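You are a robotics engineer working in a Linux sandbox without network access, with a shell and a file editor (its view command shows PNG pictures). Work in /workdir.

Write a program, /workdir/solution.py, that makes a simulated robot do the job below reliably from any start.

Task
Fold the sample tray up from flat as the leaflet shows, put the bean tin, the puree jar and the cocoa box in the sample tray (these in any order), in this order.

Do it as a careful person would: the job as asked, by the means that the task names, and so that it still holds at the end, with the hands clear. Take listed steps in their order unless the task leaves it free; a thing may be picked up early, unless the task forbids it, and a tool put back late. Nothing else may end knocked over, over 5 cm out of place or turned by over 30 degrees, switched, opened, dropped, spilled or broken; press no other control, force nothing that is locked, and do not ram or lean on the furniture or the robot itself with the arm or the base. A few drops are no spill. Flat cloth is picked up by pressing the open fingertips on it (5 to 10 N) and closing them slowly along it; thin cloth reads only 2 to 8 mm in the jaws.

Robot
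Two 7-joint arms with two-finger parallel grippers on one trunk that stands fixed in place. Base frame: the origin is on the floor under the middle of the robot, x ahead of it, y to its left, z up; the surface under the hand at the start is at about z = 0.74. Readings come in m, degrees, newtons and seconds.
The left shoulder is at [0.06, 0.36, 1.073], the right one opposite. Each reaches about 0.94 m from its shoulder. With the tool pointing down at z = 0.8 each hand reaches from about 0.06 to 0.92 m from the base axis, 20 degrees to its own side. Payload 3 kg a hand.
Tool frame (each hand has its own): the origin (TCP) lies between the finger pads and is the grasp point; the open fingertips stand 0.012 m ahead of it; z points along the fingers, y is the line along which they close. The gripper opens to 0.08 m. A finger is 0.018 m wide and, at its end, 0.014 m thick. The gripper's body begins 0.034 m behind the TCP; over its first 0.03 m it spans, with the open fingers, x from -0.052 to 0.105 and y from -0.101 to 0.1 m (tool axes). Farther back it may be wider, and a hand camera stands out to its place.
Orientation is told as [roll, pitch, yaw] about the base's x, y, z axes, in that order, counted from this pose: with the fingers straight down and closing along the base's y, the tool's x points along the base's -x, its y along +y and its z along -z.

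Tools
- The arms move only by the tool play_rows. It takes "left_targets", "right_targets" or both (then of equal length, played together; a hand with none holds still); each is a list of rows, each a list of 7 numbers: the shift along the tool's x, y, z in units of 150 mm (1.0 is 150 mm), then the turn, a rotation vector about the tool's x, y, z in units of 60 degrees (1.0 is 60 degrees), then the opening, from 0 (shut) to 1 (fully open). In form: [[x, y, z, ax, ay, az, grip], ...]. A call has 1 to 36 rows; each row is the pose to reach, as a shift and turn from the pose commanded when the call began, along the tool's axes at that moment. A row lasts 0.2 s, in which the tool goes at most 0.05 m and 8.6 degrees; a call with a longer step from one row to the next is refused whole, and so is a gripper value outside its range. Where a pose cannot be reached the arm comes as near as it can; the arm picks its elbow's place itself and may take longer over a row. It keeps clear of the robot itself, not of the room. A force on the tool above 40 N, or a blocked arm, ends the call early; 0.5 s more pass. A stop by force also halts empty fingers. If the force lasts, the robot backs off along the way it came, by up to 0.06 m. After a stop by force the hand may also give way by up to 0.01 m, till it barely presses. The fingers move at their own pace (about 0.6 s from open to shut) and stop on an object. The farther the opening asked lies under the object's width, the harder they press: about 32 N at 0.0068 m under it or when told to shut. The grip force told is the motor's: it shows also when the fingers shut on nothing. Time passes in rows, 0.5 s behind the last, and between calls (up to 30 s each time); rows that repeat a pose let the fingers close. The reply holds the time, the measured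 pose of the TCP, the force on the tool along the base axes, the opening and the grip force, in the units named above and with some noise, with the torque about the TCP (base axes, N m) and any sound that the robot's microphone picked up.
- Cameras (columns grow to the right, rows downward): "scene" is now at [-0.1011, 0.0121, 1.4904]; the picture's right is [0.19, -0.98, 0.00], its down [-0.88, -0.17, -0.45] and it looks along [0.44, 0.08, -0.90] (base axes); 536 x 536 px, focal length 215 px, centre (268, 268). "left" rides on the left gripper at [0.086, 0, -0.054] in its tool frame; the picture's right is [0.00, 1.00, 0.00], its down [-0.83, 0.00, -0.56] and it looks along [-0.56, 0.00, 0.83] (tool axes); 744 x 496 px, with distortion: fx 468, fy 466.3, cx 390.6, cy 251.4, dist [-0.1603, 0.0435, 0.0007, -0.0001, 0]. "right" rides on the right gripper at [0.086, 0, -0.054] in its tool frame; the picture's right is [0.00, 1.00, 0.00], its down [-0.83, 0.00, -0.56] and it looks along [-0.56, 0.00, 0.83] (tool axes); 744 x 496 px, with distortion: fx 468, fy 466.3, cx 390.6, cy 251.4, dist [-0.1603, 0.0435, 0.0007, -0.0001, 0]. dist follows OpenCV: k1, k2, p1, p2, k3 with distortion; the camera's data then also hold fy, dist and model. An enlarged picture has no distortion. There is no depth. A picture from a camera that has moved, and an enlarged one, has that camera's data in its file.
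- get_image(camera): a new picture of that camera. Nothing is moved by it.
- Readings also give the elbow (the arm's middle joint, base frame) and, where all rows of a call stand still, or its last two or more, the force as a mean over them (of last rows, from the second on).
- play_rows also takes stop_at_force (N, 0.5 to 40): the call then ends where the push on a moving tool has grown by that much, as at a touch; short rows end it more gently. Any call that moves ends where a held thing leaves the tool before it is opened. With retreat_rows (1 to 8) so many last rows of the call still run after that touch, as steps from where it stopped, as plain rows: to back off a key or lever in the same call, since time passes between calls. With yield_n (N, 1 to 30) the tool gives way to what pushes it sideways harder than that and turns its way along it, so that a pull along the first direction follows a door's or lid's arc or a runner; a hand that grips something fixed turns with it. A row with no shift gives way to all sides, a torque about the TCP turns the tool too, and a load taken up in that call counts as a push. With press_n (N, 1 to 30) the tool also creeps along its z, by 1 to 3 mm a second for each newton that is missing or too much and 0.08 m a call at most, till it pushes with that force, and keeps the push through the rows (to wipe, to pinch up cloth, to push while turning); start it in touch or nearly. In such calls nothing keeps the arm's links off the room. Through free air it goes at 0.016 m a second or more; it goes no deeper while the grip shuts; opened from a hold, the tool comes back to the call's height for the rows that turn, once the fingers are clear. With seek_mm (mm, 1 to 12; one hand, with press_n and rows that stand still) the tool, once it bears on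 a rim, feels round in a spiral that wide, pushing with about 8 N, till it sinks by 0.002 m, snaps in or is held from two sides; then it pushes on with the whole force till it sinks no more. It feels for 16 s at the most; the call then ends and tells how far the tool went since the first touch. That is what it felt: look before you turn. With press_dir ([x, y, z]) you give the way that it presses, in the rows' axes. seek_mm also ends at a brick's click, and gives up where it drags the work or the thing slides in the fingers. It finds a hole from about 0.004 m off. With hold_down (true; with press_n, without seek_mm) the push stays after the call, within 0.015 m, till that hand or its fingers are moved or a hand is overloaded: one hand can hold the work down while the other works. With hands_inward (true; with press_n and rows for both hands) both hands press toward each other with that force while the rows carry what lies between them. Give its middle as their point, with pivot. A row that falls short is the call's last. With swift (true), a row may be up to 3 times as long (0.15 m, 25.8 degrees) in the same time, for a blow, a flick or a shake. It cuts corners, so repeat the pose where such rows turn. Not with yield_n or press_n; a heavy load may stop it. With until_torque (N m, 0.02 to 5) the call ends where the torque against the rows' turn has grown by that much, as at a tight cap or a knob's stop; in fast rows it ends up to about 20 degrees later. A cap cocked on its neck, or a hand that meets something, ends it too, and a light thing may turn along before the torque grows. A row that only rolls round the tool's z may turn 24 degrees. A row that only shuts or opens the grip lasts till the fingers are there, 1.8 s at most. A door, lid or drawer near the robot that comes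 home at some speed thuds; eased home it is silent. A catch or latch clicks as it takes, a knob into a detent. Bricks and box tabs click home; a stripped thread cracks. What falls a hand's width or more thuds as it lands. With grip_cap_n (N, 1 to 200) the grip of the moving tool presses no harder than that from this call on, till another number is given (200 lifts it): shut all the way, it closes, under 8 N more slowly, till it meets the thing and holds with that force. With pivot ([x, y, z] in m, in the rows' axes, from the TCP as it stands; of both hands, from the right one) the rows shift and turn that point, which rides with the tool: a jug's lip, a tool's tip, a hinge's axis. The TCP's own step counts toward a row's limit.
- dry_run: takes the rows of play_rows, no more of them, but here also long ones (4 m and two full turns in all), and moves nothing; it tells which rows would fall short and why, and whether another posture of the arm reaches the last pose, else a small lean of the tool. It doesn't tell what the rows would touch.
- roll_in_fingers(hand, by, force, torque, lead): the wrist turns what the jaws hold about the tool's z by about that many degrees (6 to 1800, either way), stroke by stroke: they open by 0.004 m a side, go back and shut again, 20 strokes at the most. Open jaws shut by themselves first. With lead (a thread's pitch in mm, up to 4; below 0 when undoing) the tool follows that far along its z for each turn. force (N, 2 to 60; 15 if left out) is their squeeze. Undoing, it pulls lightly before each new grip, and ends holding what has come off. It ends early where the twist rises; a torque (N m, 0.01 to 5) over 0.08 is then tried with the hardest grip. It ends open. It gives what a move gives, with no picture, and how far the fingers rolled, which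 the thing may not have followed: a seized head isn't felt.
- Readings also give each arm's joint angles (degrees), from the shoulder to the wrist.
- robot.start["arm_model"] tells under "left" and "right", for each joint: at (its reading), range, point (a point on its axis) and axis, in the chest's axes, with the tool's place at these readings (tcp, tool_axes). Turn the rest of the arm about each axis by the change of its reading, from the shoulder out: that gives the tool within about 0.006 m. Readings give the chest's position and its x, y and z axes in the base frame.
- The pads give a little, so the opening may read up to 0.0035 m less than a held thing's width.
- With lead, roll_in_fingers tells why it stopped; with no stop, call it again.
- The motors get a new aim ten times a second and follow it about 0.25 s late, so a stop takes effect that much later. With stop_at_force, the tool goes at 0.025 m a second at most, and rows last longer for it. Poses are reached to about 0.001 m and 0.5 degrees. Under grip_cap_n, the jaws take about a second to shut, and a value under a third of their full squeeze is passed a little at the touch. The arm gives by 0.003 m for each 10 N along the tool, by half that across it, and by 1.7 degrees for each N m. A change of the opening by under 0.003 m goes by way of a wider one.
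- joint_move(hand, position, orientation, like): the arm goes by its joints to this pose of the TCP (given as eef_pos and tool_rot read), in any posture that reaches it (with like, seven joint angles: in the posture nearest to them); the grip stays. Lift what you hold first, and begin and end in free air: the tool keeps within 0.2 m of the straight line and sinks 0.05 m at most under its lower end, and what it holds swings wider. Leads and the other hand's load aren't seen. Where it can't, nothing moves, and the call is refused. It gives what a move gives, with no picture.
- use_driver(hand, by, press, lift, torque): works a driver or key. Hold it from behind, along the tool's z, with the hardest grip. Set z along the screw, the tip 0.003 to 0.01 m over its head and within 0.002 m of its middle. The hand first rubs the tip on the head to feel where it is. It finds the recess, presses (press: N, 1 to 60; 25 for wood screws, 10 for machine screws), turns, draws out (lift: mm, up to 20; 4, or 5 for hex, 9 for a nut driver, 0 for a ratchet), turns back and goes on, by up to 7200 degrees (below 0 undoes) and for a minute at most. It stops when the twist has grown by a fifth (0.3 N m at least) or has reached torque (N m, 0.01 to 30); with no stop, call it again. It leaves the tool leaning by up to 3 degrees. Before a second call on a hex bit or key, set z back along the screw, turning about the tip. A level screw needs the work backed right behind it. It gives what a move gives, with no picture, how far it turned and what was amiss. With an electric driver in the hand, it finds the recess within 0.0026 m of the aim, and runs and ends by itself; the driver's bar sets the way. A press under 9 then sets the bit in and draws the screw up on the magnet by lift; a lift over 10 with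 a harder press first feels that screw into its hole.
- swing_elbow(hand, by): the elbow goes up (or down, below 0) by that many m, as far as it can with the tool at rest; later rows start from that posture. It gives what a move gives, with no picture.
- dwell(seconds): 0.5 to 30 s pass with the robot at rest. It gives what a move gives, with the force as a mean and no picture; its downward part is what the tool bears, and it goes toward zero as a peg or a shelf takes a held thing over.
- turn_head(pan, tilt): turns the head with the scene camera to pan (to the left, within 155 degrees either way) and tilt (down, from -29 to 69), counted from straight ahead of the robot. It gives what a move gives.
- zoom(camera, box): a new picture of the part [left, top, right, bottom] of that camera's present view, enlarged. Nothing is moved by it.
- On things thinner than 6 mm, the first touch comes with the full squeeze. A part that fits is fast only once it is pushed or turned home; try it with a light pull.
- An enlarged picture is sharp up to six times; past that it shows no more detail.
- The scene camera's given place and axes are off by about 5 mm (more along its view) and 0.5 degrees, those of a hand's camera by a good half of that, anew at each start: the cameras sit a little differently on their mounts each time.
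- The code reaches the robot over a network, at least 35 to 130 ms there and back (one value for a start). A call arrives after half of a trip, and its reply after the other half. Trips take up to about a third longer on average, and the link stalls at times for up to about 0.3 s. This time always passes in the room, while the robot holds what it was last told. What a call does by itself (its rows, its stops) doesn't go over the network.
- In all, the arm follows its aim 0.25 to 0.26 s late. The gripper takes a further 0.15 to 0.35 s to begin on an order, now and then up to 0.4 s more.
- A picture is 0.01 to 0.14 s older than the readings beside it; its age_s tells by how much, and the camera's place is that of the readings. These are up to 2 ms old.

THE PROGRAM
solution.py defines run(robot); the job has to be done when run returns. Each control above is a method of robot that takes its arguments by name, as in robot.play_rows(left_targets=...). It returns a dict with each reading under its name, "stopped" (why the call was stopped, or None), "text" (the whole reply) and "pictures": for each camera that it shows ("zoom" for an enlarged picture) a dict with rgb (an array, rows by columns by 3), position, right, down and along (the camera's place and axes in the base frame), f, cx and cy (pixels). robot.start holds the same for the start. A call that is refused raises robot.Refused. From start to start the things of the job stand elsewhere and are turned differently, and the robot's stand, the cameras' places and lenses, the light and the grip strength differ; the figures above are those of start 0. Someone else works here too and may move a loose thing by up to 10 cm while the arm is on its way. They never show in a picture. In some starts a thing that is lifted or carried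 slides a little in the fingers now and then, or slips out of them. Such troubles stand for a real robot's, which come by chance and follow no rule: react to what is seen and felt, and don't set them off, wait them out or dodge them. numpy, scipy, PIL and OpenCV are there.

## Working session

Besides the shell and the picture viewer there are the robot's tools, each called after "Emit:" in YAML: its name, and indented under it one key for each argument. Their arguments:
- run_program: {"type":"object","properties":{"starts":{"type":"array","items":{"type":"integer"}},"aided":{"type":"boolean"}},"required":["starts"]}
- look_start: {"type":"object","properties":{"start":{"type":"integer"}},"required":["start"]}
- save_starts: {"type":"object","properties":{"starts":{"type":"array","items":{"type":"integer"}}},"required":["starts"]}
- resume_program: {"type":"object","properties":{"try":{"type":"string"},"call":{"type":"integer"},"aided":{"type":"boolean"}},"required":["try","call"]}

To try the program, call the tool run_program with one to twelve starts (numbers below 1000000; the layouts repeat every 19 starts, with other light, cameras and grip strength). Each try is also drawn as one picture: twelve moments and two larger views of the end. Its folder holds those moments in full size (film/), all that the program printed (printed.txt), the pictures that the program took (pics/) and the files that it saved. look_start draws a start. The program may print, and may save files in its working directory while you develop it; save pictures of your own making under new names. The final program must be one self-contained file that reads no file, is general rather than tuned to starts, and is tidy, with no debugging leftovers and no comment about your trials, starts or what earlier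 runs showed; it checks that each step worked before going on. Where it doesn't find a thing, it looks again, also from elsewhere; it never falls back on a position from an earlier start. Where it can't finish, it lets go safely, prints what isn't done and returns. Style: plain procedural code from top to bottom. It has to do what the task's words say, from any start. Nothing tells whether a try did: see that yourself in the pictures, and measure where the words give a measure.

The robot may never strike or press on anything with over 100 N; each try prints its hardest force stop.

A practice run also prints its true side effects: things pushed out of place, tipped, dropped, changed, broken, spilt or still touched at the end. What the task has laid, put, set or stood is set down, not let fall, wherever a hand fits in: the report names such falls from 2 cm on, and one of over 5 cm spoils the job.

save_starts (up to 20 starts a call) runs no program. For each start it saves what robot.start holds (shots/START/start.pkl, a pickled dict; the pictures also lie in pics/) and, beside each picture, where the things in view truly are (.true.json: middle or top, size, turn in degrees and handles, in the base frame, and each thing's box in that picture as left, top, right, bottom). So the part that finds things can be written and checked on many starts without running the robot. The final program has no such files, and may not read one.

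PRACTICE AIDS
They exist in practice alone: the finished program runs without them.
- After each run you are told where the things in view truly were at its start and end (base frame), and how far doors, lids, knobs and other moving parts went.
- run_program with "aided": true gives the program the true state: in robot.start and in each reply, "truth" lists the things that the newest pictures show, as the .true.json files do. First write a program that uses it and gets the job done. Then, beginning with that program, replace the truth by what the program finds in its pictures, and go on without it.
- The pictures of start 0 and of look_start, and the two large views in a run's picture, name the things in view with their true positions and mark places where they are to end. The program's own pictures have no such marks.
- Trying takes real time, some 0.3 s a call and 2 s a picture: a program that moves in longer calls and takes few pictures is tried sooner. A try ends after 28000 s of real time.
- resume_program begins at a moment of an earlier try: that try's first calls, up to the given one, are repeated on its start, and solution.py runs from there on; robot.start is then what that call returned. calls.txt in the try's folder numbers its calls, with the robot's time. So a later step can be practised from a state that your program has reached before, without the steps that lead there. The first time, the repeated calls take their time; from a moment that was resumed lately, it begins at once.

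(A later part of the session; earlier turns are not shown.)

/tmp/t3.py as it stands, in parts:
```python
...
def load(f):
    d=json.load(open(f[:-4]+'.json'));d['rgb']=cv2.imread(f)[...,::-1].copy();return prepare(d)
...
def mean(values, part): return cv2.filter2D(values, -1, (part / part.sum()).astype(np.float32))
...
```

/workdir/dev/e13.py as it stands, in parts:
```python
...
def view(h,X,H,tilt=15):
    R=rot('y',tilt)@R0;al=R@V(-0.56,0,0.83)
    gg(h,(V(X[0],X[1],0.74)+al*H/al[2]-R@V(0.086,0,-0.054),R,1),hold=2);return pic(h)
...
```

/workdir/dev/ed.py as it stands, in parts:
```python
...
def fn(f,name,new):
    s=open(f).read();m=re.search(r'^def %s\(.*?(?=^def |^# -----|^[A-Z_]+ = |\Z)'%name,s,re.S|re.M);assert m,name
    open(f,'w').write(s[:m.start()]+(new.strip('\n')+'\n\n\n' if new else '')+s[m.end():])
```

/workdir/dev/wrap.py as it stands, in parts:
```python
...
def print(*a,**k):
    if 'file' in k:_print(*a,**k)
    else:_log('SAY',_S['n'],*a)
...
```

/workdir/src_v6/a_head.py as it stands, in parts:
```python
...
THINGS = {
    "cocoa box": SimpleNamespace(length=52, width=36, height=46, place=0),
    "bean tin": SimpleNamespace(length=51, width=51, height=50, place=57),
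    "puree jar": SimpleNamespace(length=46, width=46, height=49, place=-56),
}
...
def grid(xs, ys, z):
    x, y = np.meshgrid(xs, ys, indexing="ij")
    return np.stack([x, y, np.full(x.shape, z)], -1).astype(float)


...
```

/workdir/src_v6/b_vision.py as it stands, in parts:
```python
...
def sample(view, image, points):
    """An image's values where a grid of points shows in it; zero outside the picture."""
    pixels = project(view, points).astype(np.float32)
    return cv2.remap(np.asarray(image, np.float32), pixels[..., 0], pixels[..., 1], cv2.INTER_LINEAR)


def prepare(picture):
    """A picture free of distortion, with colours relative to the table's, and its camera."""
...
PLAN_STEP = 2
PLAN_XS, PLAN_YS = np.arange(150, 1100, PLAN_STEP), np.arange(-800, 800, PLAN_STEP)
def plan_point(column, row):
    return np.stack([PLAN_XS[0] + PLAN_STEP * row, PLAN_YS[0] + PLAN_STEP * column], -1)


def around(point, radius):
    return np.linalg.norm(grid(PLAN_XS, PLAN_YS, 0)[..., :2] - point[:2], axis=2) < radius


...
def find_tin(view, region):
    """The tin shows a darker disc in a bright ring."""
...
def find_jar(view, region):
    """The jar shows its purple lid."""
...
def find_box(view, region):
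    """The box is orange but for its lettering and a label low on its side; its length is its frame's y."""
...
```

View /tmp/a.png

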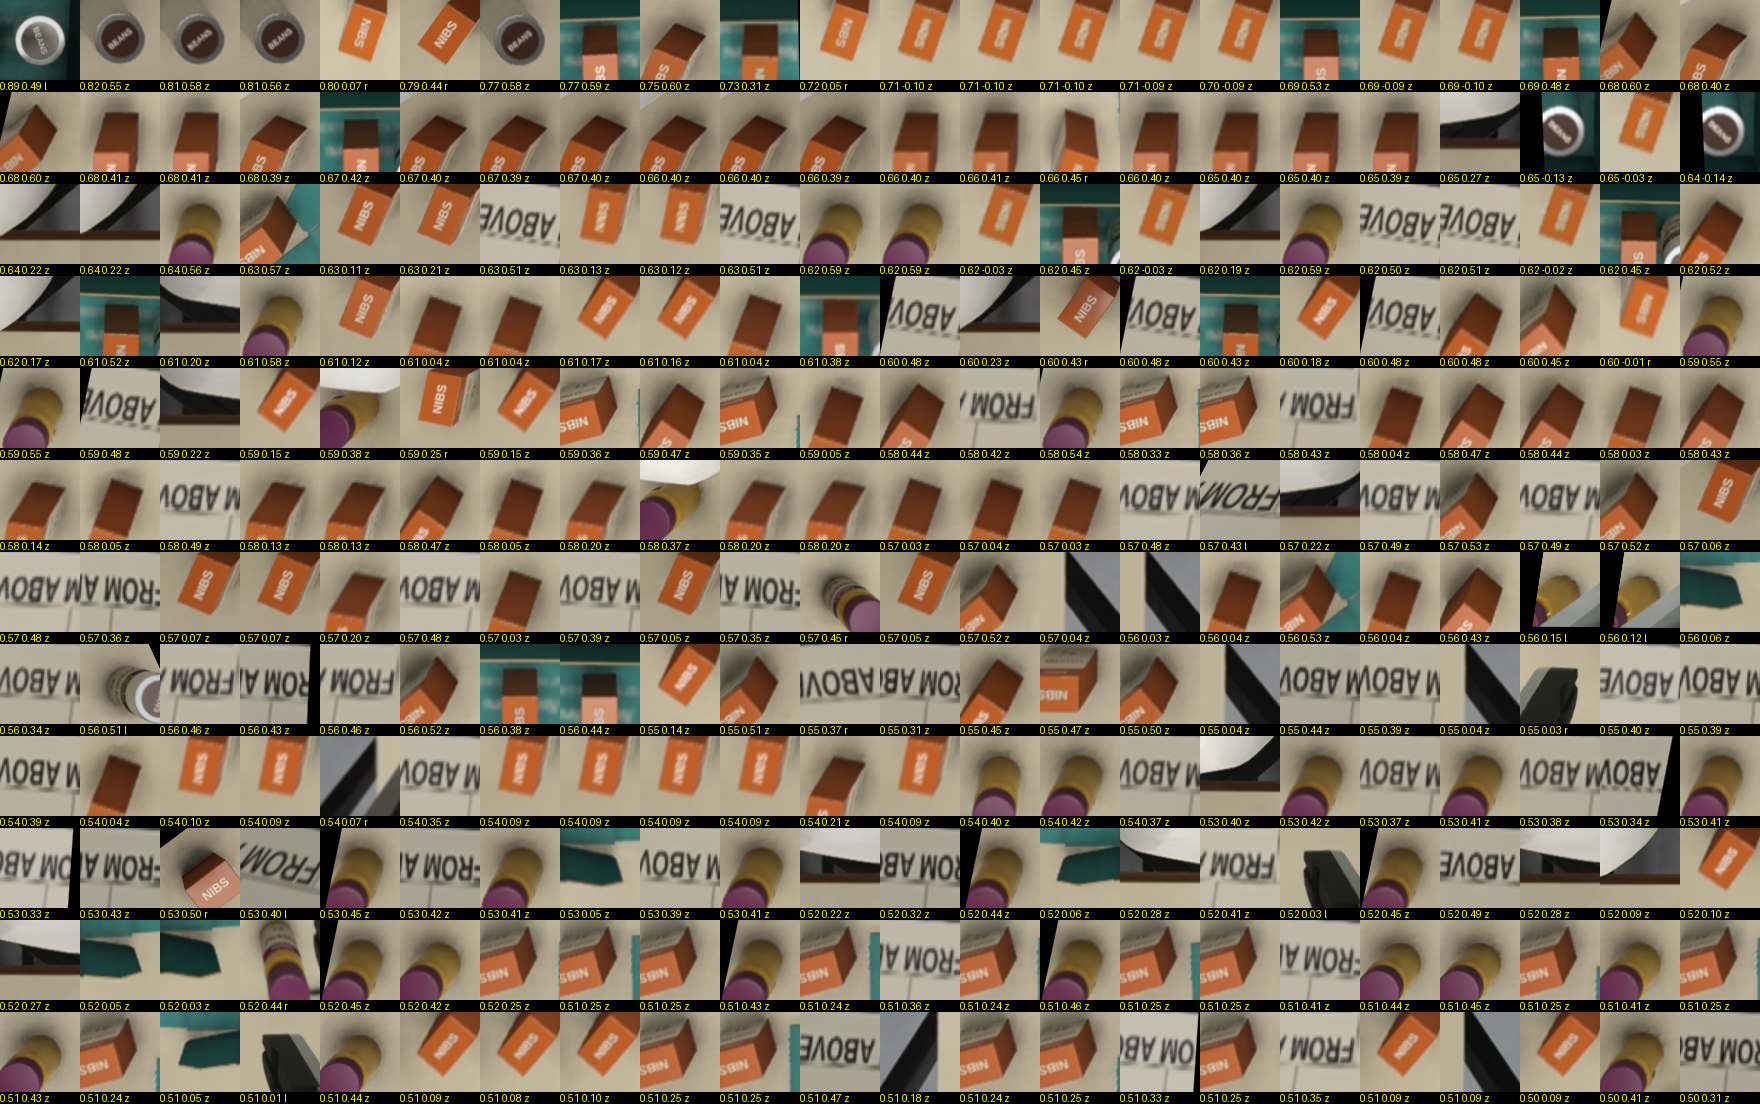

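```bash
cd /workdir && cat > /tmp/t5.py <<'E'
import pickle,numpy as np,cv2,sys
R=pickle.load(open('/tmp/tin.pkl','rb'))
from PIL import Image,ImageDraw
new=np.array([r[2][:4].mean()/0.45 for r in R]);old=np.array([r[3]/0.45 for r in R])
x,y=np.meshgrid(*[np.arange(-40,40)]*2);rad=np.hypot(x,y);ring=abs(rad-21.5)<1.5
C=np.array([r[5][ring] for r in R])/np.array([190,180,155.])
red=(C[...,0]+.02)/(C[...,1]+.02);blue=(C[...,2]+.02)/(C[...,1]+.02)
T=new>0.95;F=(new<0.75)&(new>0.45)
for nm,m in(('true',T),('false',F)):
    print(nm,m.sum(),'red',np.percentile(red[m],[1,5,25,50,75,95,99]).round(2),'blue',np.percentile(blue[m],[1,5,25,50,75,95,99]).round(2))
st=((red>0.75)&(red<1.15)&(blue>1.04*red)&(blue>1.02)&(blue<1.5)).mean(1)
for nm,m in(('true',T),('false',F)):print(nm,np.histogram(st[m],np.arange(0,1.05,.1))[0])
import matplotlib;matplotlib.use('Agg');import matplotlib.pyplot as P
P.figure(figsize=(12,7));P.scatter(new,st,s=3);P.savefig('/tmp/a.png')
E
python3 /tmp/t5.py
```

```text
true 1373 red [0.92 0.93 0.94 0.95 0.97 1.   1.03] blue [1.03 1.05 1.1  1.13 1.14 1.16 1.19]
false 2625 red [0.44 0.91 0.99 1.01 1.14 1.8  1.89] blue [0.49 0.59 0.93 0.99 1.05 1.17 1.48]
true [   6    2    0    0    2   12   18   56   42 1235]
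false [1511   42   33   18   40  104   13  227  140  497]Traceback (most recent call last):
  File "/tmp/t5.py", line 13, in <module>
    import matplotlib;matplotlib.use('Agg');import matplotlib.pyplot as P
    ^^^^^^^^^^^^^^^^^
ModuleNotFoundError: No module named 'matplotlib'
```

```bash
cd /workdir && cat > /tmp/t5.py <<'E'
import pickle,numpy as np,cv2,sys
R=pickle.load(open('/tmp/tin.pkl','rb'))
from PIL import Image,ImageDraw
new=np.array([r[2][:4].mean()/0.45 for r in R]);old=np.array([r[3]/0.45 for r in R])
x,y=np.meshgrid(*[np.arange(-40,40)]*2);rad=np.hypot(x,y);ring=abs(rad-21.5)<1.5;disc=(rad<16)
A=np.array([r[5] for r in R],np.float32)/np.array([190,180,155.],np.float32)
red=(A[...,0]+.02)/(A[...,1]+.02);blue=(A[...,2]+.02)/(A[...,1]+.02)
T=new>0.95
st=((red>0.8)&(red<1.1)&(blue>0.95)&(blue<1.35))[:,ring].mean(1)
# the disc is brown or grey: redder than the ring
dr=red[:,disc].mean(1)-red[:,ring].mean(1)
print('disc red-ring red',np.percentile(dr[T],[0,1,5,50,95,99]).round(2), 'discblue',np.percentile(blue[:,disc].mean(1)[T],[0,1,5,50,95,99]).round(2))
cool=(blue-red)[:,ring].mean(1)
print('cool',np.percentile(cool[T],[0,1,5,50,95,99]).round(2))
ok=(st>0.7)&(cool>0.05)&(dr>0.06)
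sel=[i for i in np.argsort(-new) if ok[i] and 0.3<new[i]<0.95]
print(len(sel));bad=[i for i in np.argsort(-new) if not ok[i] and new[i]>0.72];print(len(bad))
sel=sel[::max(1,-(-len(sel)//198))][:198];sel+=[None]*(198-len(sel))+bad[:66]
W=Image.new('RGB',(80*22,92*12))
for k,i in enumerate(sel):
    if i is None:continue
    W.paste(Image.fromarray(R[i][5]),(80*(k%22),92*(k//22)));ImageDraw.Draw(W).text((80*(k%22),92*(k//22)+80),'%.2f %.2f %.2f'%(new[i],cool[i],dr[i]),fill=(255,255,0))
W.save('/tmp/a.png')
E
python3 /tmp/t5.py
```

```text
disc red-ring red [-0.03  0.02  0.06  0.13  0.38  0.39] discblue [0.66 0.84 0.85 1.06 1.09 1.1 ]
cool [-0.05  0.05  0.1   0.17  0.22  0.24]
159
165
```

View /tmp/a.png

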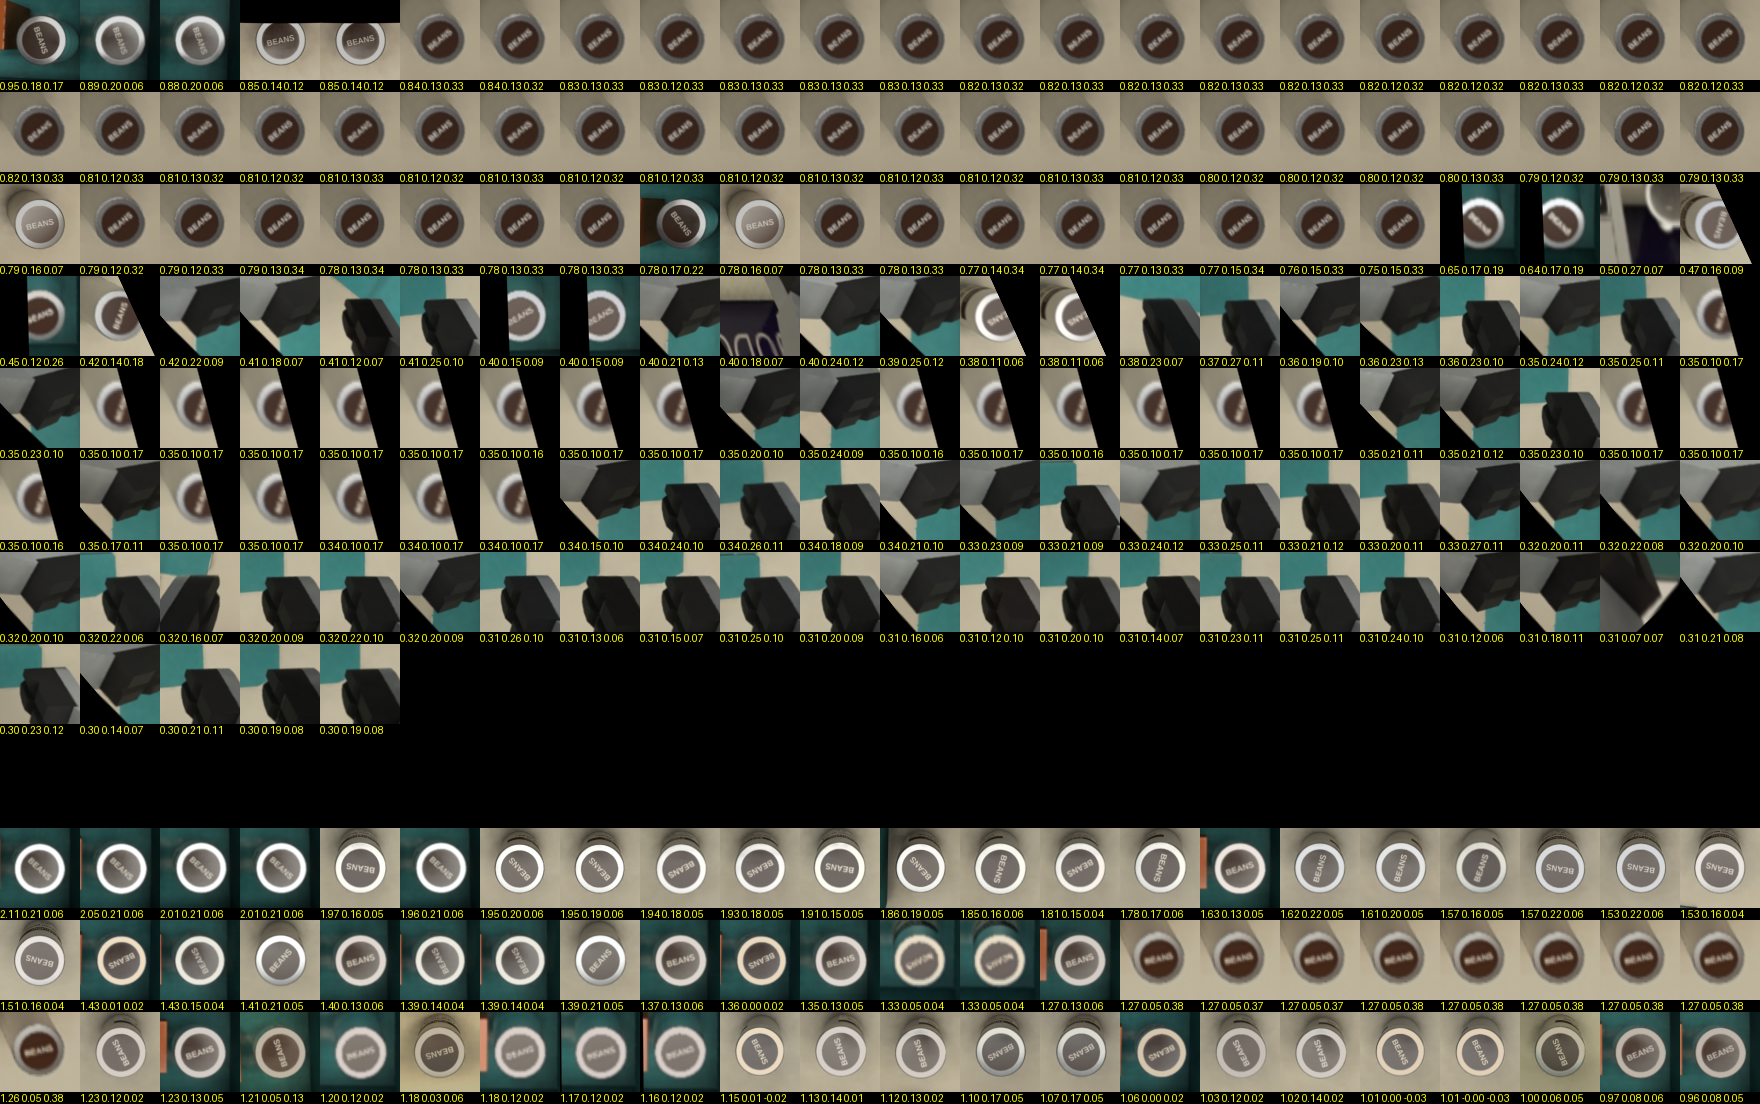

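```bash
cd /workdir && cat > /tmp/t6.py <<'E'
import pickle,numpy as np,cv2,sys
R=pickle.load(open('/tmp/tin.pkl','rb'))
from PIL import Image,ImageDraw
new=np.array([r[2][:4].mean()/0.45 for r in R]);old=np.array([r[3]/0.45 for r in R])
keep=np.flatnonzero(new>0.3)
x,y=np.meshgrid(*[np.arange(-14,15)*2]*2);radius=np.hypot(x,y);N=16
sector=np.round(np.arctan2(y,x)*N/2/np.pi)%N
ring,disc=abs(radius-21.5)<1.5,abs(radius-14.5)<2
def mean(v,p):return cv2.filter2D(v,-1,(p/p.sum()).astype(np.float32))
out=[]
for i in keep:
    A=R[i][5][::2,::2].astype(np.float32)/np.array([190,180,155.],np.float32);im=np.ascontiguousarray(A[...,2])
    w=cv2.dilate(im,cv2.getStructuringElement(cv2.MORPH_CROSS,(3,3)))
    s=np.array([mean(w,ring&(sector==k))-mean(im,disc&(sector==k)) for k in range(N)])
    s2=np.array([mean(im,ring&(sector==k))-mean(im,disc&(sector==k)) for k in range(N)])
    red=(A[...,0]+.02)/(A[...,1]+.02);blue=(A[...,2]+.02)/(A[...,1]+.02)
    g=(mean(blue,radius<17)>0.75)&(mean(red,radius<17)>0.85)
    c=(slice(18,23),)*2
    out.append([(np.clip(q/cap,-1,1).mean(0)*g)[c].max() for q,cap in((s,.15),(s,.25),(s2,.1),(s2,.15),(s2,.25))])
out=np.array(out);pickle.dump((keep,out),open('/tmp/t6.pkl','wb'))
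for k in range(out.shape[1]):
    print(k,'T',np.percentile(out[new[keep]>0.85,k],[0,.5,2,10,50]).round(2),'F',np.percentile(out[new[keep]<0.64,k],[50,90,99,99.8,100]).round(2))
E
python3 /tmp/t6.py
```

```text
0 T [0. 0. 1. 1. 1.] F [0.75 0.97 1.   1.   1.  ]
1 T [0. 0. 1. 1. 1.] F [0.69 0.86 0.93 0.95 0.99]
2 T [0. 0. 1. 1. 1.] F [0.68 0.97 1.   1.   1.  ]
3 T [0. 0. 1. 1. 1.] F [0.66 0.85 0.92 0.95 1.  ]
4 T [0.   0.   0.95 1.   1.  ] F [0.54 0.7  0.8  0.85 0.95]
```

```bash
cd /workdir && cat > /tmp/t7.py <<'E'
import pickle,numpy as np,sys
R=pickle.load(open('/tmp/tin.pkl','rb'));keep,out=pickle.load(open('/tmp/t6.pkl','rb'))
from PIL import Image,ImageDraw
new=np.array([r[2][:4].mean()/0.45 for r in R])[keep];s=out[:,4]
print(np.histogram(s,np.arange(.7,1.01,.02))[0])
sel=[i for i in np.argsort(-s) if 0.79<s[i]<0.985];print(len(sel))
sel=sel[::max(1,-(-len(sel)//154))];sel+=[None]*(154-len(sel))+[i for i in np.argsort(-new) if s[i]<=0.79][:22]
W=Image.new('RGB',(80*22,92*8))
for k,i in enumerate(sel):
    if i is None:continue
    r=R[keep[i]]
    W.paste(Image.fromarray(r[5]),(80*(k%22),92*(k//22)));ImageDraw.Draw(W).text((80*(k%22),92*(k//22)+80),'%.2f %.2f %s'%(s[i],new[i],r[0].split('/')[3][-4:]),fill=(255,255,0))
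W.save('/tmp/a.png')
for i,k in enumerate(keep):
    if '2020/pics/8' in R[k][0] and 'left' in R[k][0] and np.hypot(*(R[k][1]-(445,60)))<20:print(R[k][0][-12:],R[k][1],s[i].round(2),new[i].round(2))
E
python3 /tmp/t7.py
```

```text
[ 216  144  246  129   66   34   25   30   13    5    7   60   26    5
 1364]
234
811_left.png [438  60] 0.9 0.76
814_left.png [438  60] 0.9 0.81
825_left.png [442  58] 1.0 0.96
830_left.png [438  62] 0.91 0.77
839_left.png [440  66] 0.98 0.78
842_left.png [438  68] 1.0 1.32
854_left.png [436  60] 0.94 0.88
857_left.png [436  60] 0.94 0.89
866_left.png [440  58] 1.0 0.97
874_left.png [452  56] 0.92 0.73
878_left.png [456  62] 1.0 0.95
883_left.png [454  56] 0.94 0.73
886_left.png [454  56] 0.94 0.72
```

View /tmp/a.png

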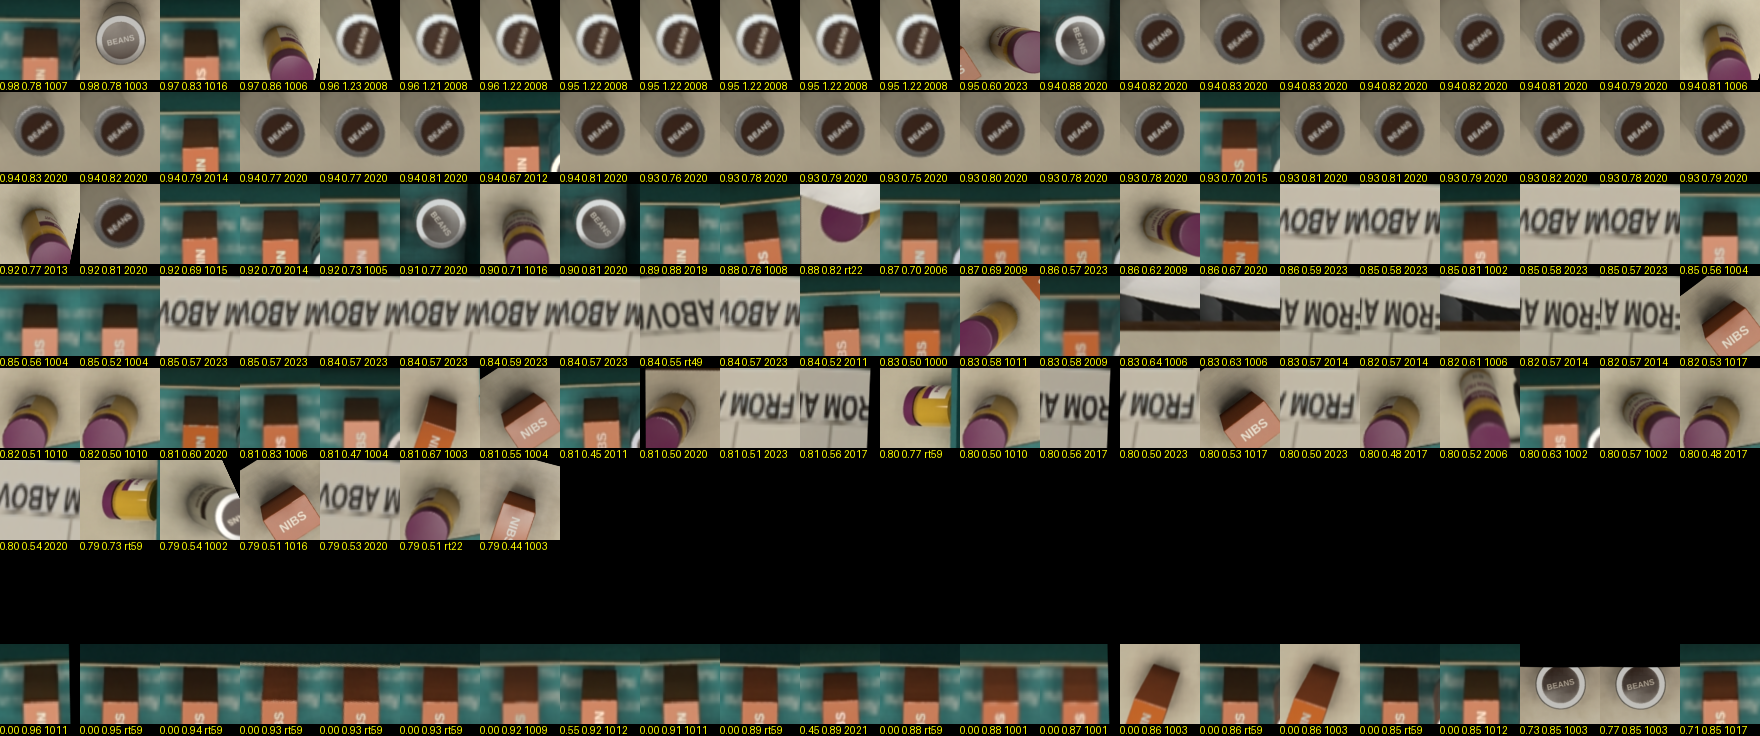

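```bash
cd /workdir && cat > /tmp/t6.py <<'E'
import pickle,numpy as np,cv2,sys
R=pickle.load(open('/tmp/tin.pkl','rb'))
from PIL import Image,ImageDraw
new=np.array([r[2][:4].mean()/0.45 for r in R]);old=np.array([r[3]/0.45 for r in R])
keep=np.flatnonzero(new>0.3)
x,y=np.meshgrid(*[np.arange(-14,15)*2]*2);radius=np.hypot(x,y);N=16
sector=np.round(np.arctan2(y,x)*N/2/np.pi)%N
ring,disc=abs(radius-21.5)<1.5,abs(radius-14.5)<2
def mean(v,p):return cv2.filter2D(v,-1,(p/p.sum()).astype(np.float32))
out=[]
for i in keep:
    A=R[i][5][::2,::2].astype(np.float32)/np.array([190,180,155.],np.float32);im=np.ascontiguousarray(A[...,2])
    red=(A[...,0]+.02)/(A[...,1]+.02);blue=(A[...,2]+.02)/(A[...,1]+.02)
    col=((red<0.68)&(blue>.9)&(blue<1.5))|((red>1.15)&(red-1>.7*(1-blue))&(blue<1.15))|((red>1.22)&(blue>1.3))
    st=im*~col
    s2=np.array([mean(st,ring&(sector==k))-mean(im,disc&(sector==k)) for k in range(N)])
    c=(slice(18,23),)*2
    out.append([(np.clip(s2,-lo,cap).mean(0)/cap)[c].max() for cap,lo in((.25,.25),(.35,.35),(.45,.45),(.35,2),(.6,2))])
out=np.array(out);pickle.dump((keep,out),open('/tmp/t6.pkl','wb'))
for k in range(out.shape[1]):
    print(k,np.histogram(out[:,k],np.arange(.5,1.01,.025))[0])
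E
python3 /tmp/t6.py; sed -i 's/s=out\[:,4\]/s=out[:,1]/; s/0.79<s\[i\]<0.985/0.655<s[i]<0.95/; s/s\[i\]<=0.79/s[i]<=0.655/' /tmp/t7.py; python3 /tmp/t7.py
```

```text
0 [ 505  488  397  483  601  674  503  469  307  253  272   44   19   18
    8   14   10   57    0 1362]
1 [ 381  431  389  444  549  604  330  148   14   26    2    0    0    5
   21   55    2    1   68 1291]
2 [299 521 497 469 349 114  21   5   3  14  42   4   3   5  27  22   7 133
 230 956]
3 [ 383  429  388  444  550  603  330  148   14   26    2    0    0    5
   21   55    2    1   68 1291]
4 [371 353 308 136  10   3   0   0   9  13  23  40  98  18  92 105 256 240
 200 292]
[  10   23    9    0    0    0    3    3   36   39    1    1    1  112
 1247]
535
811_left.png [438  60] 0.84 0.76
814_left.png [438  60] 0.84 0.81
825_left.png [442  58] 0.98 0.96
830_left.png [438  62] 0.85 0.77
839_left.png [440  66] 0.92 0.78
842_left.png [438  68] 0.99 1.32
854_left.png [436  60] 0.88 0.88
857_left.png [436  60] 0.87 0.89
866_left.png [440  58] 0.99 0.97
874_left.png [452  56] 0.84 0.73
878_left.png [456  62] 0.97 0.95
883_left.png [454  56] 0.86 0.73
886_left.png [454  56] 0.86 0.72
```

View /tmp/a.png

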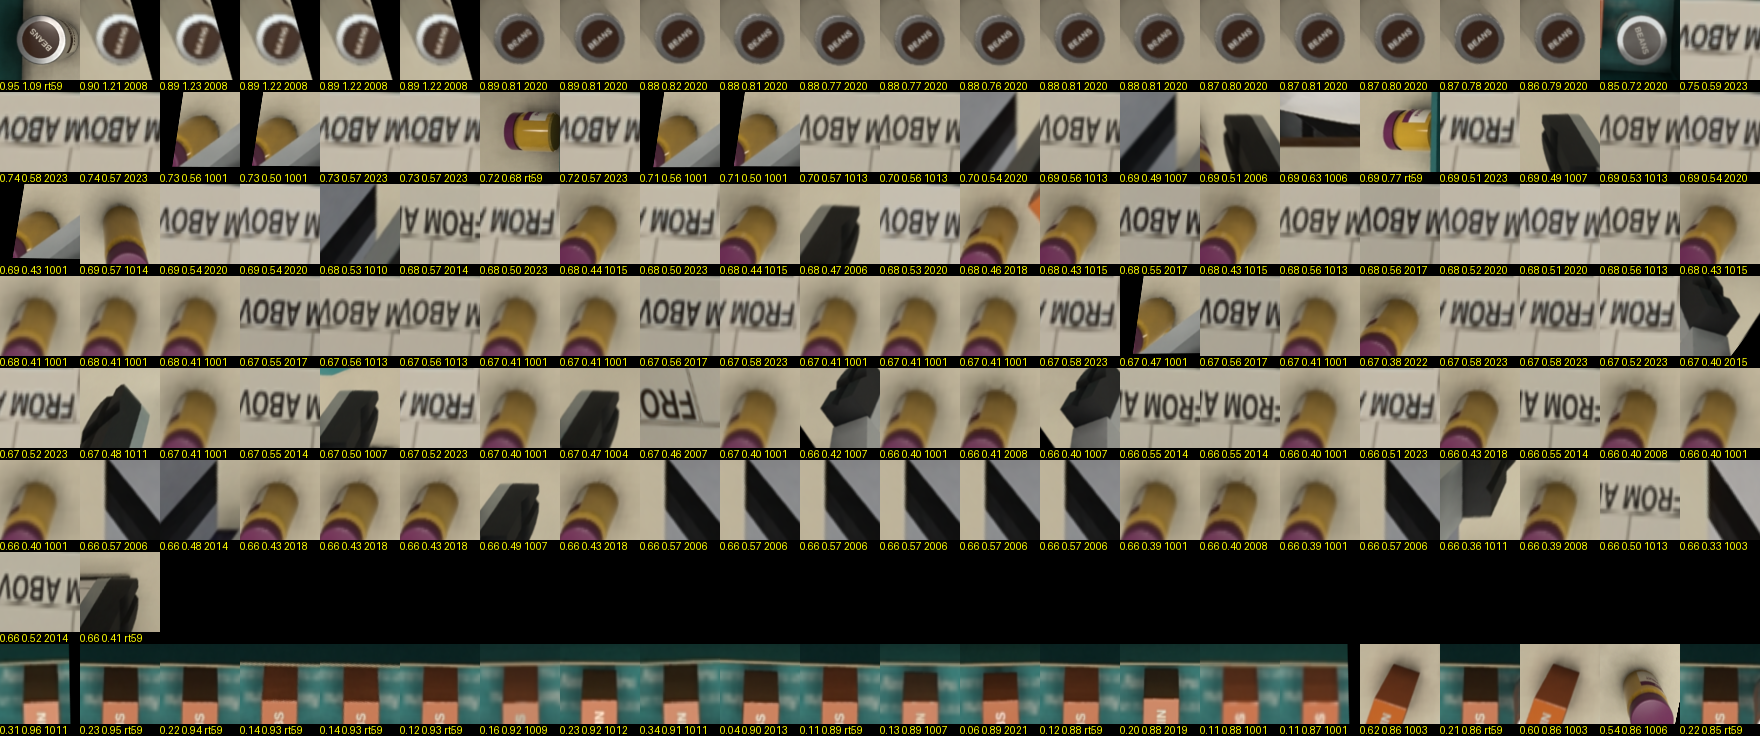

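```bash
cd /workdir && grep -hE "^#.*its limit" runs/06[1-8]*/log.txt runs/054*/log.txt | awk '{print $2}' | sort | uniq -c | sort -rn; for f in runs/067*/log.txt; do grep -B3 -A1 -E "^#.*its limit" $f | cut -c1-200 | grep -v '^--' | head -12; echo; done | head -90
```

```text
     12 slide<bring_blank
      9 meet_edge<lift_panel
      8 touch_down<lift_panel
      1 travel<crease_ear
      1 lift_panel<crease_long_wall
      1 insist<pinch_end
      1 bear_down<hold_tray
INSPECT 100 [563.8 7.2 -1.2] [] TRUE [565 7 -1.0] 
#101 travel<crease_long_wall l [-0.1 109.8 120.4] F [-0.3 0.3 0.0] g79.9 r [-149.1 -63.6 119.9] F [0.2 -0.1 0.4] g0.0 t173 j2,15
#102 travel<crease_long_wall l [0.7 110.8 7.3] F [0.3 0.4 1.0] g79.9 r [-148.5 -63.9 6.4] F [0.7 -0.1 0.6] g0.0 t174 j1,8
#103 touch_down<lift_panel r [-148.2 -63.3 0.3] F [-0.4 -0.9 -0.5] g0.0 stopped in row 10 (right hand): F passed its limit at 40 N  t177 j1,8
#104 touch_down<lift_panel r [-148.3 -63.2 3.2] F [0.4 -0.4 -0.3] g0.0 t178 j1,8


#142 travel<crease_long_wall l [-0.5 107.9 120.6] F [-1.0 0.3 -0.2] g79.9 r [-146.0 -68.0 122.1] F [0.4 0.0 0.0] g9.1 t232 j5,10
#143 travel<crease_long_wall l [0.3 108.2 7.3] F [-1.0 -0.3 0.4] g79.9 r [-148.4 -67.1 10.3] F [0.2 -0.1 0.1] g0.0 t234 j3,4
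#144 travel<crease_long_wall r [-146.9 -65.3 5.8] F [-0.3 -0.6 0.8] g0.0 t235 j3,4
#145 touch_down<lift_panel r [-146.6 -64.8 0.5] F [1.1 -0.3 -0.4] g0.0 stopped in row 9 (right hand): F passed its limit at 40 N  t237 j3,3
#146 touch_down<lift_panel r [-146.5 -64.9 3.5] F [-0.3 -0.2 0.2] g0.0 t239 j3,4
#301 meet_edge<lift_panel r [0.3 -241.4 0.8] F [0.0 -0.4 1.1] g0.0 t601 j16,5
#302 meet_edge<lift_panel r [0.3 -241.4 0.8] F [-0.3 0.3 -0.1] g0.0 t602 j16,5
#303 meet_edge<lift_panel r [0.3 -241.4 0.8] F [0.0 -0.1 -0.2] g0.0 t603 j16,5
#304 meet_edge<lift_panel r [1.0 -241.6 0.5] F [0.3 -3.4 -0.4] g4.0 stopped in row 2 (right hand): F passed its limit at 40 N  t604 j17,5
RAISE roll_end stopped in row 2 (right hand): the force on the tool passed its limit at 40 N (the readings are from after the stop); the commanded pose is now the measured one


#493 travel<raise_fresh_end l [-0.4 247.9 119.9] F [0.4 0.1 -0.3] g0.0 r [-0.8 -69.1 119.5] F [-0.2 -0.8 0.0] g0.0 t1025 j32,11
#494 travel<raise_fresh_end swing_elbow left [-16.0 -9.4 31.6 164.3 12.0 23.9 9.9] None
#495 travel<raise_fresh_end l [0.2 247.9 6.4] F [-0.2 -0.2 -0.1] g0.0 r [-1.1 -67.9 21.7] F [-0.5 0.1 0.3] g0.0 t1028 j8,6
#496 touch_down<lift_panel l [-0.6 247.6 0.3] F [-0.4 -0.3 0.4] g14.0 stopped in row 13 (left hand): F passed its limit at 40 N  t1032 j5,6
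#497 touch_down<lift_panel l [-0.4 248.0 3.3] F [-0.1 -0.1 0.2] g0.1 t1033 j6,6

#454 meet_edge<lift_panel l [1.7 237.5 0.7] F [-0.2 0.4 0.8] g0.3 t914 j3,3
#455 meet_edge<lift_panel l [1.9 236.7 0.8] F [1.2 -0.7 -0.3] g0.3 t916 j3,3
#456 meet_edge<lift_panel l [1.8 236.7 0.8] F [-0.5 0.6 0.2] g0.3 t917 j3,3
#457 meet_edge<lift_panel l [1.9 236.5 0.3] F [-0.6 0.2 0.0] g0.3 stopped in row 3 (left hand): F passed its limit at 40 N  t918 j3,3
RAISE roll_end stopped in row 3 (left hand): the force on the tool passed its limit at 40 N (the readings are from after the stop); the commanded pose is now the measured one
INSPECT 470 [441.3 -5.6 1.2] [87 88 0 0] TRUE [441 -6 1.0] bw=87 fw=87 lbe=88 lfe=88 rbe=90 rfe=90 riw=92 row=90 rwt=87
#471 travel<raise_fresh_end l [-0.6 247.2 120.6] F [0.3 -0.0 0.7] g0.0 r [-0.9 -68.0 119.7] F [0.8 -0.0 -0.3] g0.1 t944 j13,6
#472 travel<raise_fresh_end l [-0.5 247.1 6.0] F [-0.1 1.0 0.7] g0.0 r [0.5 -68.6 22.3] F [-0.0 -0.9 0.5] g0.1 t946 j4,4
#473 touch_down<lift_panel l [-0.0 247.4 0.7] F [-0.4 0.5 -0.2] g14.3 stopped in row 12 (left hand): F passed its limit at 40 N  t949 j3,4
#474 touch_down<lift_panel l [-0.2 247.4 3.4] F [-0.4 0.4 0.0] g0.0 t951 j3,4
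#480 lift_panel<raise_fresh_end l [-0.1 242.5 1.1] F [-0.5 -0.9 0.7] g0.0 t963 j3,4
#481 meet_edge<lift_panel l [-0.3 241.4 1.1] F [0.5 0.4 0.6] g0.0 t965 j3,4

#56 slide<bring_blank l [53.8 133.9 2.1] F [-3.7 0.7 9.6] g79.9 r [-12.8 -81.3 2.1] F [1.1 -3.3 11.0] g79.4 t93 j14,3
#57 slide<bring_blank l [64.0 136.9 2.0] F [-2.5 1.3 8.1] g79.9 r [-16.4 -73.3 2.2] F [2.1 -3.9 8.9] g79.8 t96 j15,3
#58 slide<bring_blank l [75.3 139.6 2.2] F [-4.3 1.7 12.1] g79.9 r [-18.6 -64.7 2.2] F [-0.1 -5.0 9.1] g79.6 t99 j15,2
#59 slide<bring_blank l [75.5 139.9 2.4] F [0.7 0.5 2.2] g79.9 r [-18.6 -64.7 2.3] F [0.3 -0.6 0.4] g79.7 stopped in row 2 (left hand): F passed its limit at 40 N  t100 j15,2
RAISE slide stopped in row 2 (left hand): the force on the tool passed its limit at 40 N (the readings are from after the stop); the commanded pose is now the measured one



#26 slide<bring_blank l [-60.3 130.4 2.3] F [1.3 -0.3 7.0] g80.2 r [8.1 -82.5 2.0] F [0.0 -4.1 10.0] g80.1 t41 j9,14
#27 slide<bring_blank l [-71.2 132.9 2.2] F [3.1 0.4 11.0] g80.1 r [8.7 -76.0 2.3] F [0.3 -2.9 4.5] g80.1 t44 j8,16
#28 slide<bring_blank l [-82.4 134.4 2.2] F [4.3 -1.0 9.1] g80.2 r [10.7 -67.4 1.9] F [-2.0 -3.9 11.0] g80.1 t47 j7,17
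#29 slide<bring_blank l [-85.1 134.7 2.3] F [-0.3 0.3 0.2] g80.2 r [10.5 -65.6 2.4] F [-0.1 0.4 1.0] g80.1 stopped in row 4 (right hand): F passed its limit at 40 N  t48 j7,17
RAISE slide stopped in row 4 (right hand): the force on the tool passed its limit at 40 N (the readings are from after the stop); the commanded pose is now the measured one

#33 slide<bring_blank l [-1.2 112.5 2.3] F [-0.0 0.4 2.9] g79.6 r [0.4 -112.3 2.4] F [0.5 -1.6 3.0] g79.8 t46 j9,-2
#34 slide<bring_blank l [-1.2 112.5 2.2] F [-1.5 2.4 8.6] g79.6 r [0.4 -112.3 2.3] F [-0.9 -1.0 6.2] g79.8 t48 j9,-2
#35 slide<bring_blank l [-1.2 112.5 2.2] F [-0.4 1.8 8.1] g79.6 r [0.4 -112.3 2.3] F [-1.1 -1.6 8.9] g79.8 t49 j9,-2
#36 slide<bring_blank l [5.5 121.7 2.0] F [0.7 0.4 -0.4] g79.5 r [8.0 -103.6 2.5] F [-0.2 0.6 1.0] g79.7 stopped in row 12 (right hand): F passed its limit at 40 N  t52 j9,1
RAISE slide stopped in row 12 (right hand): the force on the tool passed its limit at 40 N (the readings are from after the stop); the commanded pose is now the measured one
#56 slide<bring_blank l [26.8 154.3 2.1] F [-2.2 -1.9 8.3] g79.5 r [35.8 -67.3 2.0] F [-2.0 -3.0 8.1] g79.8 t88 j11,10
#57 slide<bring_blank l [34.1 164.6 2.3] F [-2.1 -2.8 8.6] g79.4 r [45.0 -56.5 2.2] F [-1.5 -1.6 8.0] g79.7 t91 j11,12
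#58 slide<bring_blank l [41.6 175.3 2.2] F [-2.7 -1.8 8.6] g79.5 r [53.5 -46.3 2.2] F [-1.5 -2.5 7.8] g79.8 t94 j11,12
#59 slide<bring_blank l [42.7 176.6 2.5] F [-0.3 -0.9 0.7] g79.6 r [54.6 -44.7 2.3] F [0.1 0.2 0.3] g79.8 stopped in row 3 (right hand): F passed its limit at 40 N  t95 j11,13
RAISE slide stopped in row 3 (right hand): the force on the tool passed its limit at 40 N (the readings are from after the stop); the commanded pose is now the measured one
```

```bash
cd /workdir && cat > /tmp/t8.py <<'E'
import sys,json,glob,pickle,numpy as np,cv2
cv2.setNumThreads(1)
exec(open('/workdir/src/a_head.py').read()+open('/workdir/src/b_vision.py').read())
def load(f):
    d=json.load(open(f[:-4]+'.json'));d['rgb']=cv2.imread(f)[...,::-1].copy();return prepare(d)
J=[];B=[];Tn=[]
for r in sorted(glob.glob('/workdir/runs/06[1579]*')+glob.glob('/workdir/runs/070*')):
    if 'stand in it' not in open(r+'/printed.txt').read() and not(glob.glob(r+'/log.txt') and 'stand in it' in open(r+'/log.txt').read()):continue
    f=sorted(glob.glob(r+'/pics/*_left.png'),key=lambda f:int(f.split('/')[-1].split('_')[0]))[-1];v=load(f)
    reg=around(v.position[:2]+(50,-15),130)
    J.append(find_jar(v,reg)[1]);B.append(find_box(v,reg)[1]);Tn.append(find_tin(v,reg)[1])
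for a in(J,B,Tn):print(np.sort(a).round(2))
E
OMP_NUM_THREADS=1 python3 /tmp/t8.py
```

```text
[0.63 0.71 0.73 0.75 0.75 0.75 0.77 0.77 0.77 0.77 0.77 0.77 0.78 0.78
 0.78 0.78 0.79 0.79 0.79 0.79 0.79 0.79 0.79 0.79 0.79 0.79 0.79 0.8
 0.8  0.8  0.8  0.8  0.8  0.81 0.81 0.81 0.82 0.82 0.82 0.83 0.84]
[0.78 0.94 0.94 0.95 0.95 0.95 0.95 0.95 0.96 0.96 0.96 0.96 0.97 0.97
 0.97 0.97 0.97 0.97 0.97 0.97 0.97 0.97 0.98 0.98 0.98 0.98 0.98 0.98
 0.98 0.98 0.98 0.98 0.98 0.98 0.99 0.99 0.99 0.99 0.99 0.99 0.99]
[0.45 0.87 0.91 0.96 1.11 1.11 1.19 1.32 1.48 1.56 1.65 1.69 1.7  1.76
 1.83 1.84 1.86 1.94 1.94 1.97 1.98 2.02 2.03 2.03 2.05 2.06 2.08 2.08
 2.1  2.12 2.13 2.15 2.17 2.18 2.22 2.25 2.27 2.27 2.3  2.43 2.43]
```

```bash
cd /workdir && ls -d src_v* && cat > /tmp/e.py <<'E'
exec(open('/workdir/dev/ed.py').read())
fn(B,'find_tin','''
def find_tin(view, region):
    """The tin shows a darker disc in a steel ring; glare and reflections may hide some of the edge between them."""
    plan = grid(PLAN_XS, PLAN_YS, THINGS["bean tin"].height)
    image = sample(view, view.colour[..., 2], plan)
    steel = image * (sample(view, view.teal | view.orange | view.purple, plan) < 0.5)
    x, y = np.meshgrid(*[np.arange(-14, 15) * PLAN_STEP] * 2)
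    radius, sector = np.hypot(x, y), np.round(np.arctan2(y, x) * 8 / np.pi) % 16

    def mean(values, part):
        return cv2.filter2D(values, -1, (part / part.sum()).astype(np.float32))

    ring, disc = abs(radius - 21.5) < 1.5, abs(radius - 14.5) < 2
    steps = np.array([mean(steel, ring & (sector == k)) - mean(image, disc & (sector == k)) for k in range(16)])
    share = np.clip(steps / 0.35, -1, 1).mean(axis=0) * region * (mean(image, radius < 17) < 1.0)
    row, column = np.unravel_index(cv2.GaussianBlur(share + 0.2 * steps.mean(axis=0), (0, 0), 1).argmax(), share.shape)
    return np.array([*plan_point(column, row), 0.0]), 2 * share[row, column] - 1
''')
E
python3 /tmp/e.py && cat > /tmp/t9.py <<'E'
import sys,json,glob,pickle,time,numpy as np,cv2
cv2.setNumThreads(1)
exec(open('/workdir/src_v6/a_head.py').read()+open('/workdir/src_v6/b_vision.py').read());old=find_tin
exec(open('/workdir/src/b_vision.py').read())
def load(f):
    d=json.load(open(f[:-4]+'.json'));d['rgb']=cv2.imread(f)[...,::-1].copy();return prepare(d)
R=pickle.load(open('/tmp/tin.pkl','rb'));keep,out=pickle.load(open('/tmp/t6.pkl','rb'))
true={R[k][0]:R[k][1] for i,k in enumerate(keep) if out[i,1]>0.8}
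allf=sorted({r[0] for r in R});rng=np.random.default_rng(int(sys.argv[1]))
G=grid(PLAN_XS,PLAN_YS,0);REG=(G[...,0]>230)&(G[...,0]<900)&(abs(G[...,1])<580)
hand=[f for f in true if 'zoom' not in f];zoom=[f for f in true if 'zoom' in f];no=[f for f in allf if f not in true]
for nm,fs in(('hand',hand),('zoom',zoom),('none',no)):
    S=[];E=[];t=time.time()
    for f in rng.choice(fs,110,replace=False):
        v=load(f);a,m=find_tin(v,REG);S.append(m)
        if nm!='none':E.append(np.hypot(*(a[:2]-true[f])))
        if (m>0.5)==(nm=='none') or (E and E[-1]>4.1):print(' ',f[14:],a,round(float(m),2),true.get(f))
    print(nm,np.percentile(S,[0,5,50,95,100]).round(2),np.percentile(E,[50,95,100]) if E else '',(time.time()-t)/110)
E
export OMP_NUM_THREADS=1; python3 /tmp/t9.py 1 & python3 /tmp/t9.py 2; wait
```

```text
src_v1
src_v2
src_v3
src_v4
src_v5
src_v6
hand [0.62 0.93 1.   1.   1.  ] [0.         0.         2.82842712] 0.5094633969393644
zoom [0.7  0.76 1.   1.   1.  ] [0.         2.         2.82842712] 0.5070337512276389
none [-0.17 -0.09  0.16  0.33  0.45]  0.4748047351837158
hand [0.62 0.97 1.   1.   1.  ] [0.         2.         2.82842712] 0.5090641758658669
zoom [0.7  0.76 1.   1.   1.  ] [0.         2.         2.82842712] 0.5092698942531239
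none [-0.2  -0.11  0.17  0.38  0.45]  0.476914778622714
```

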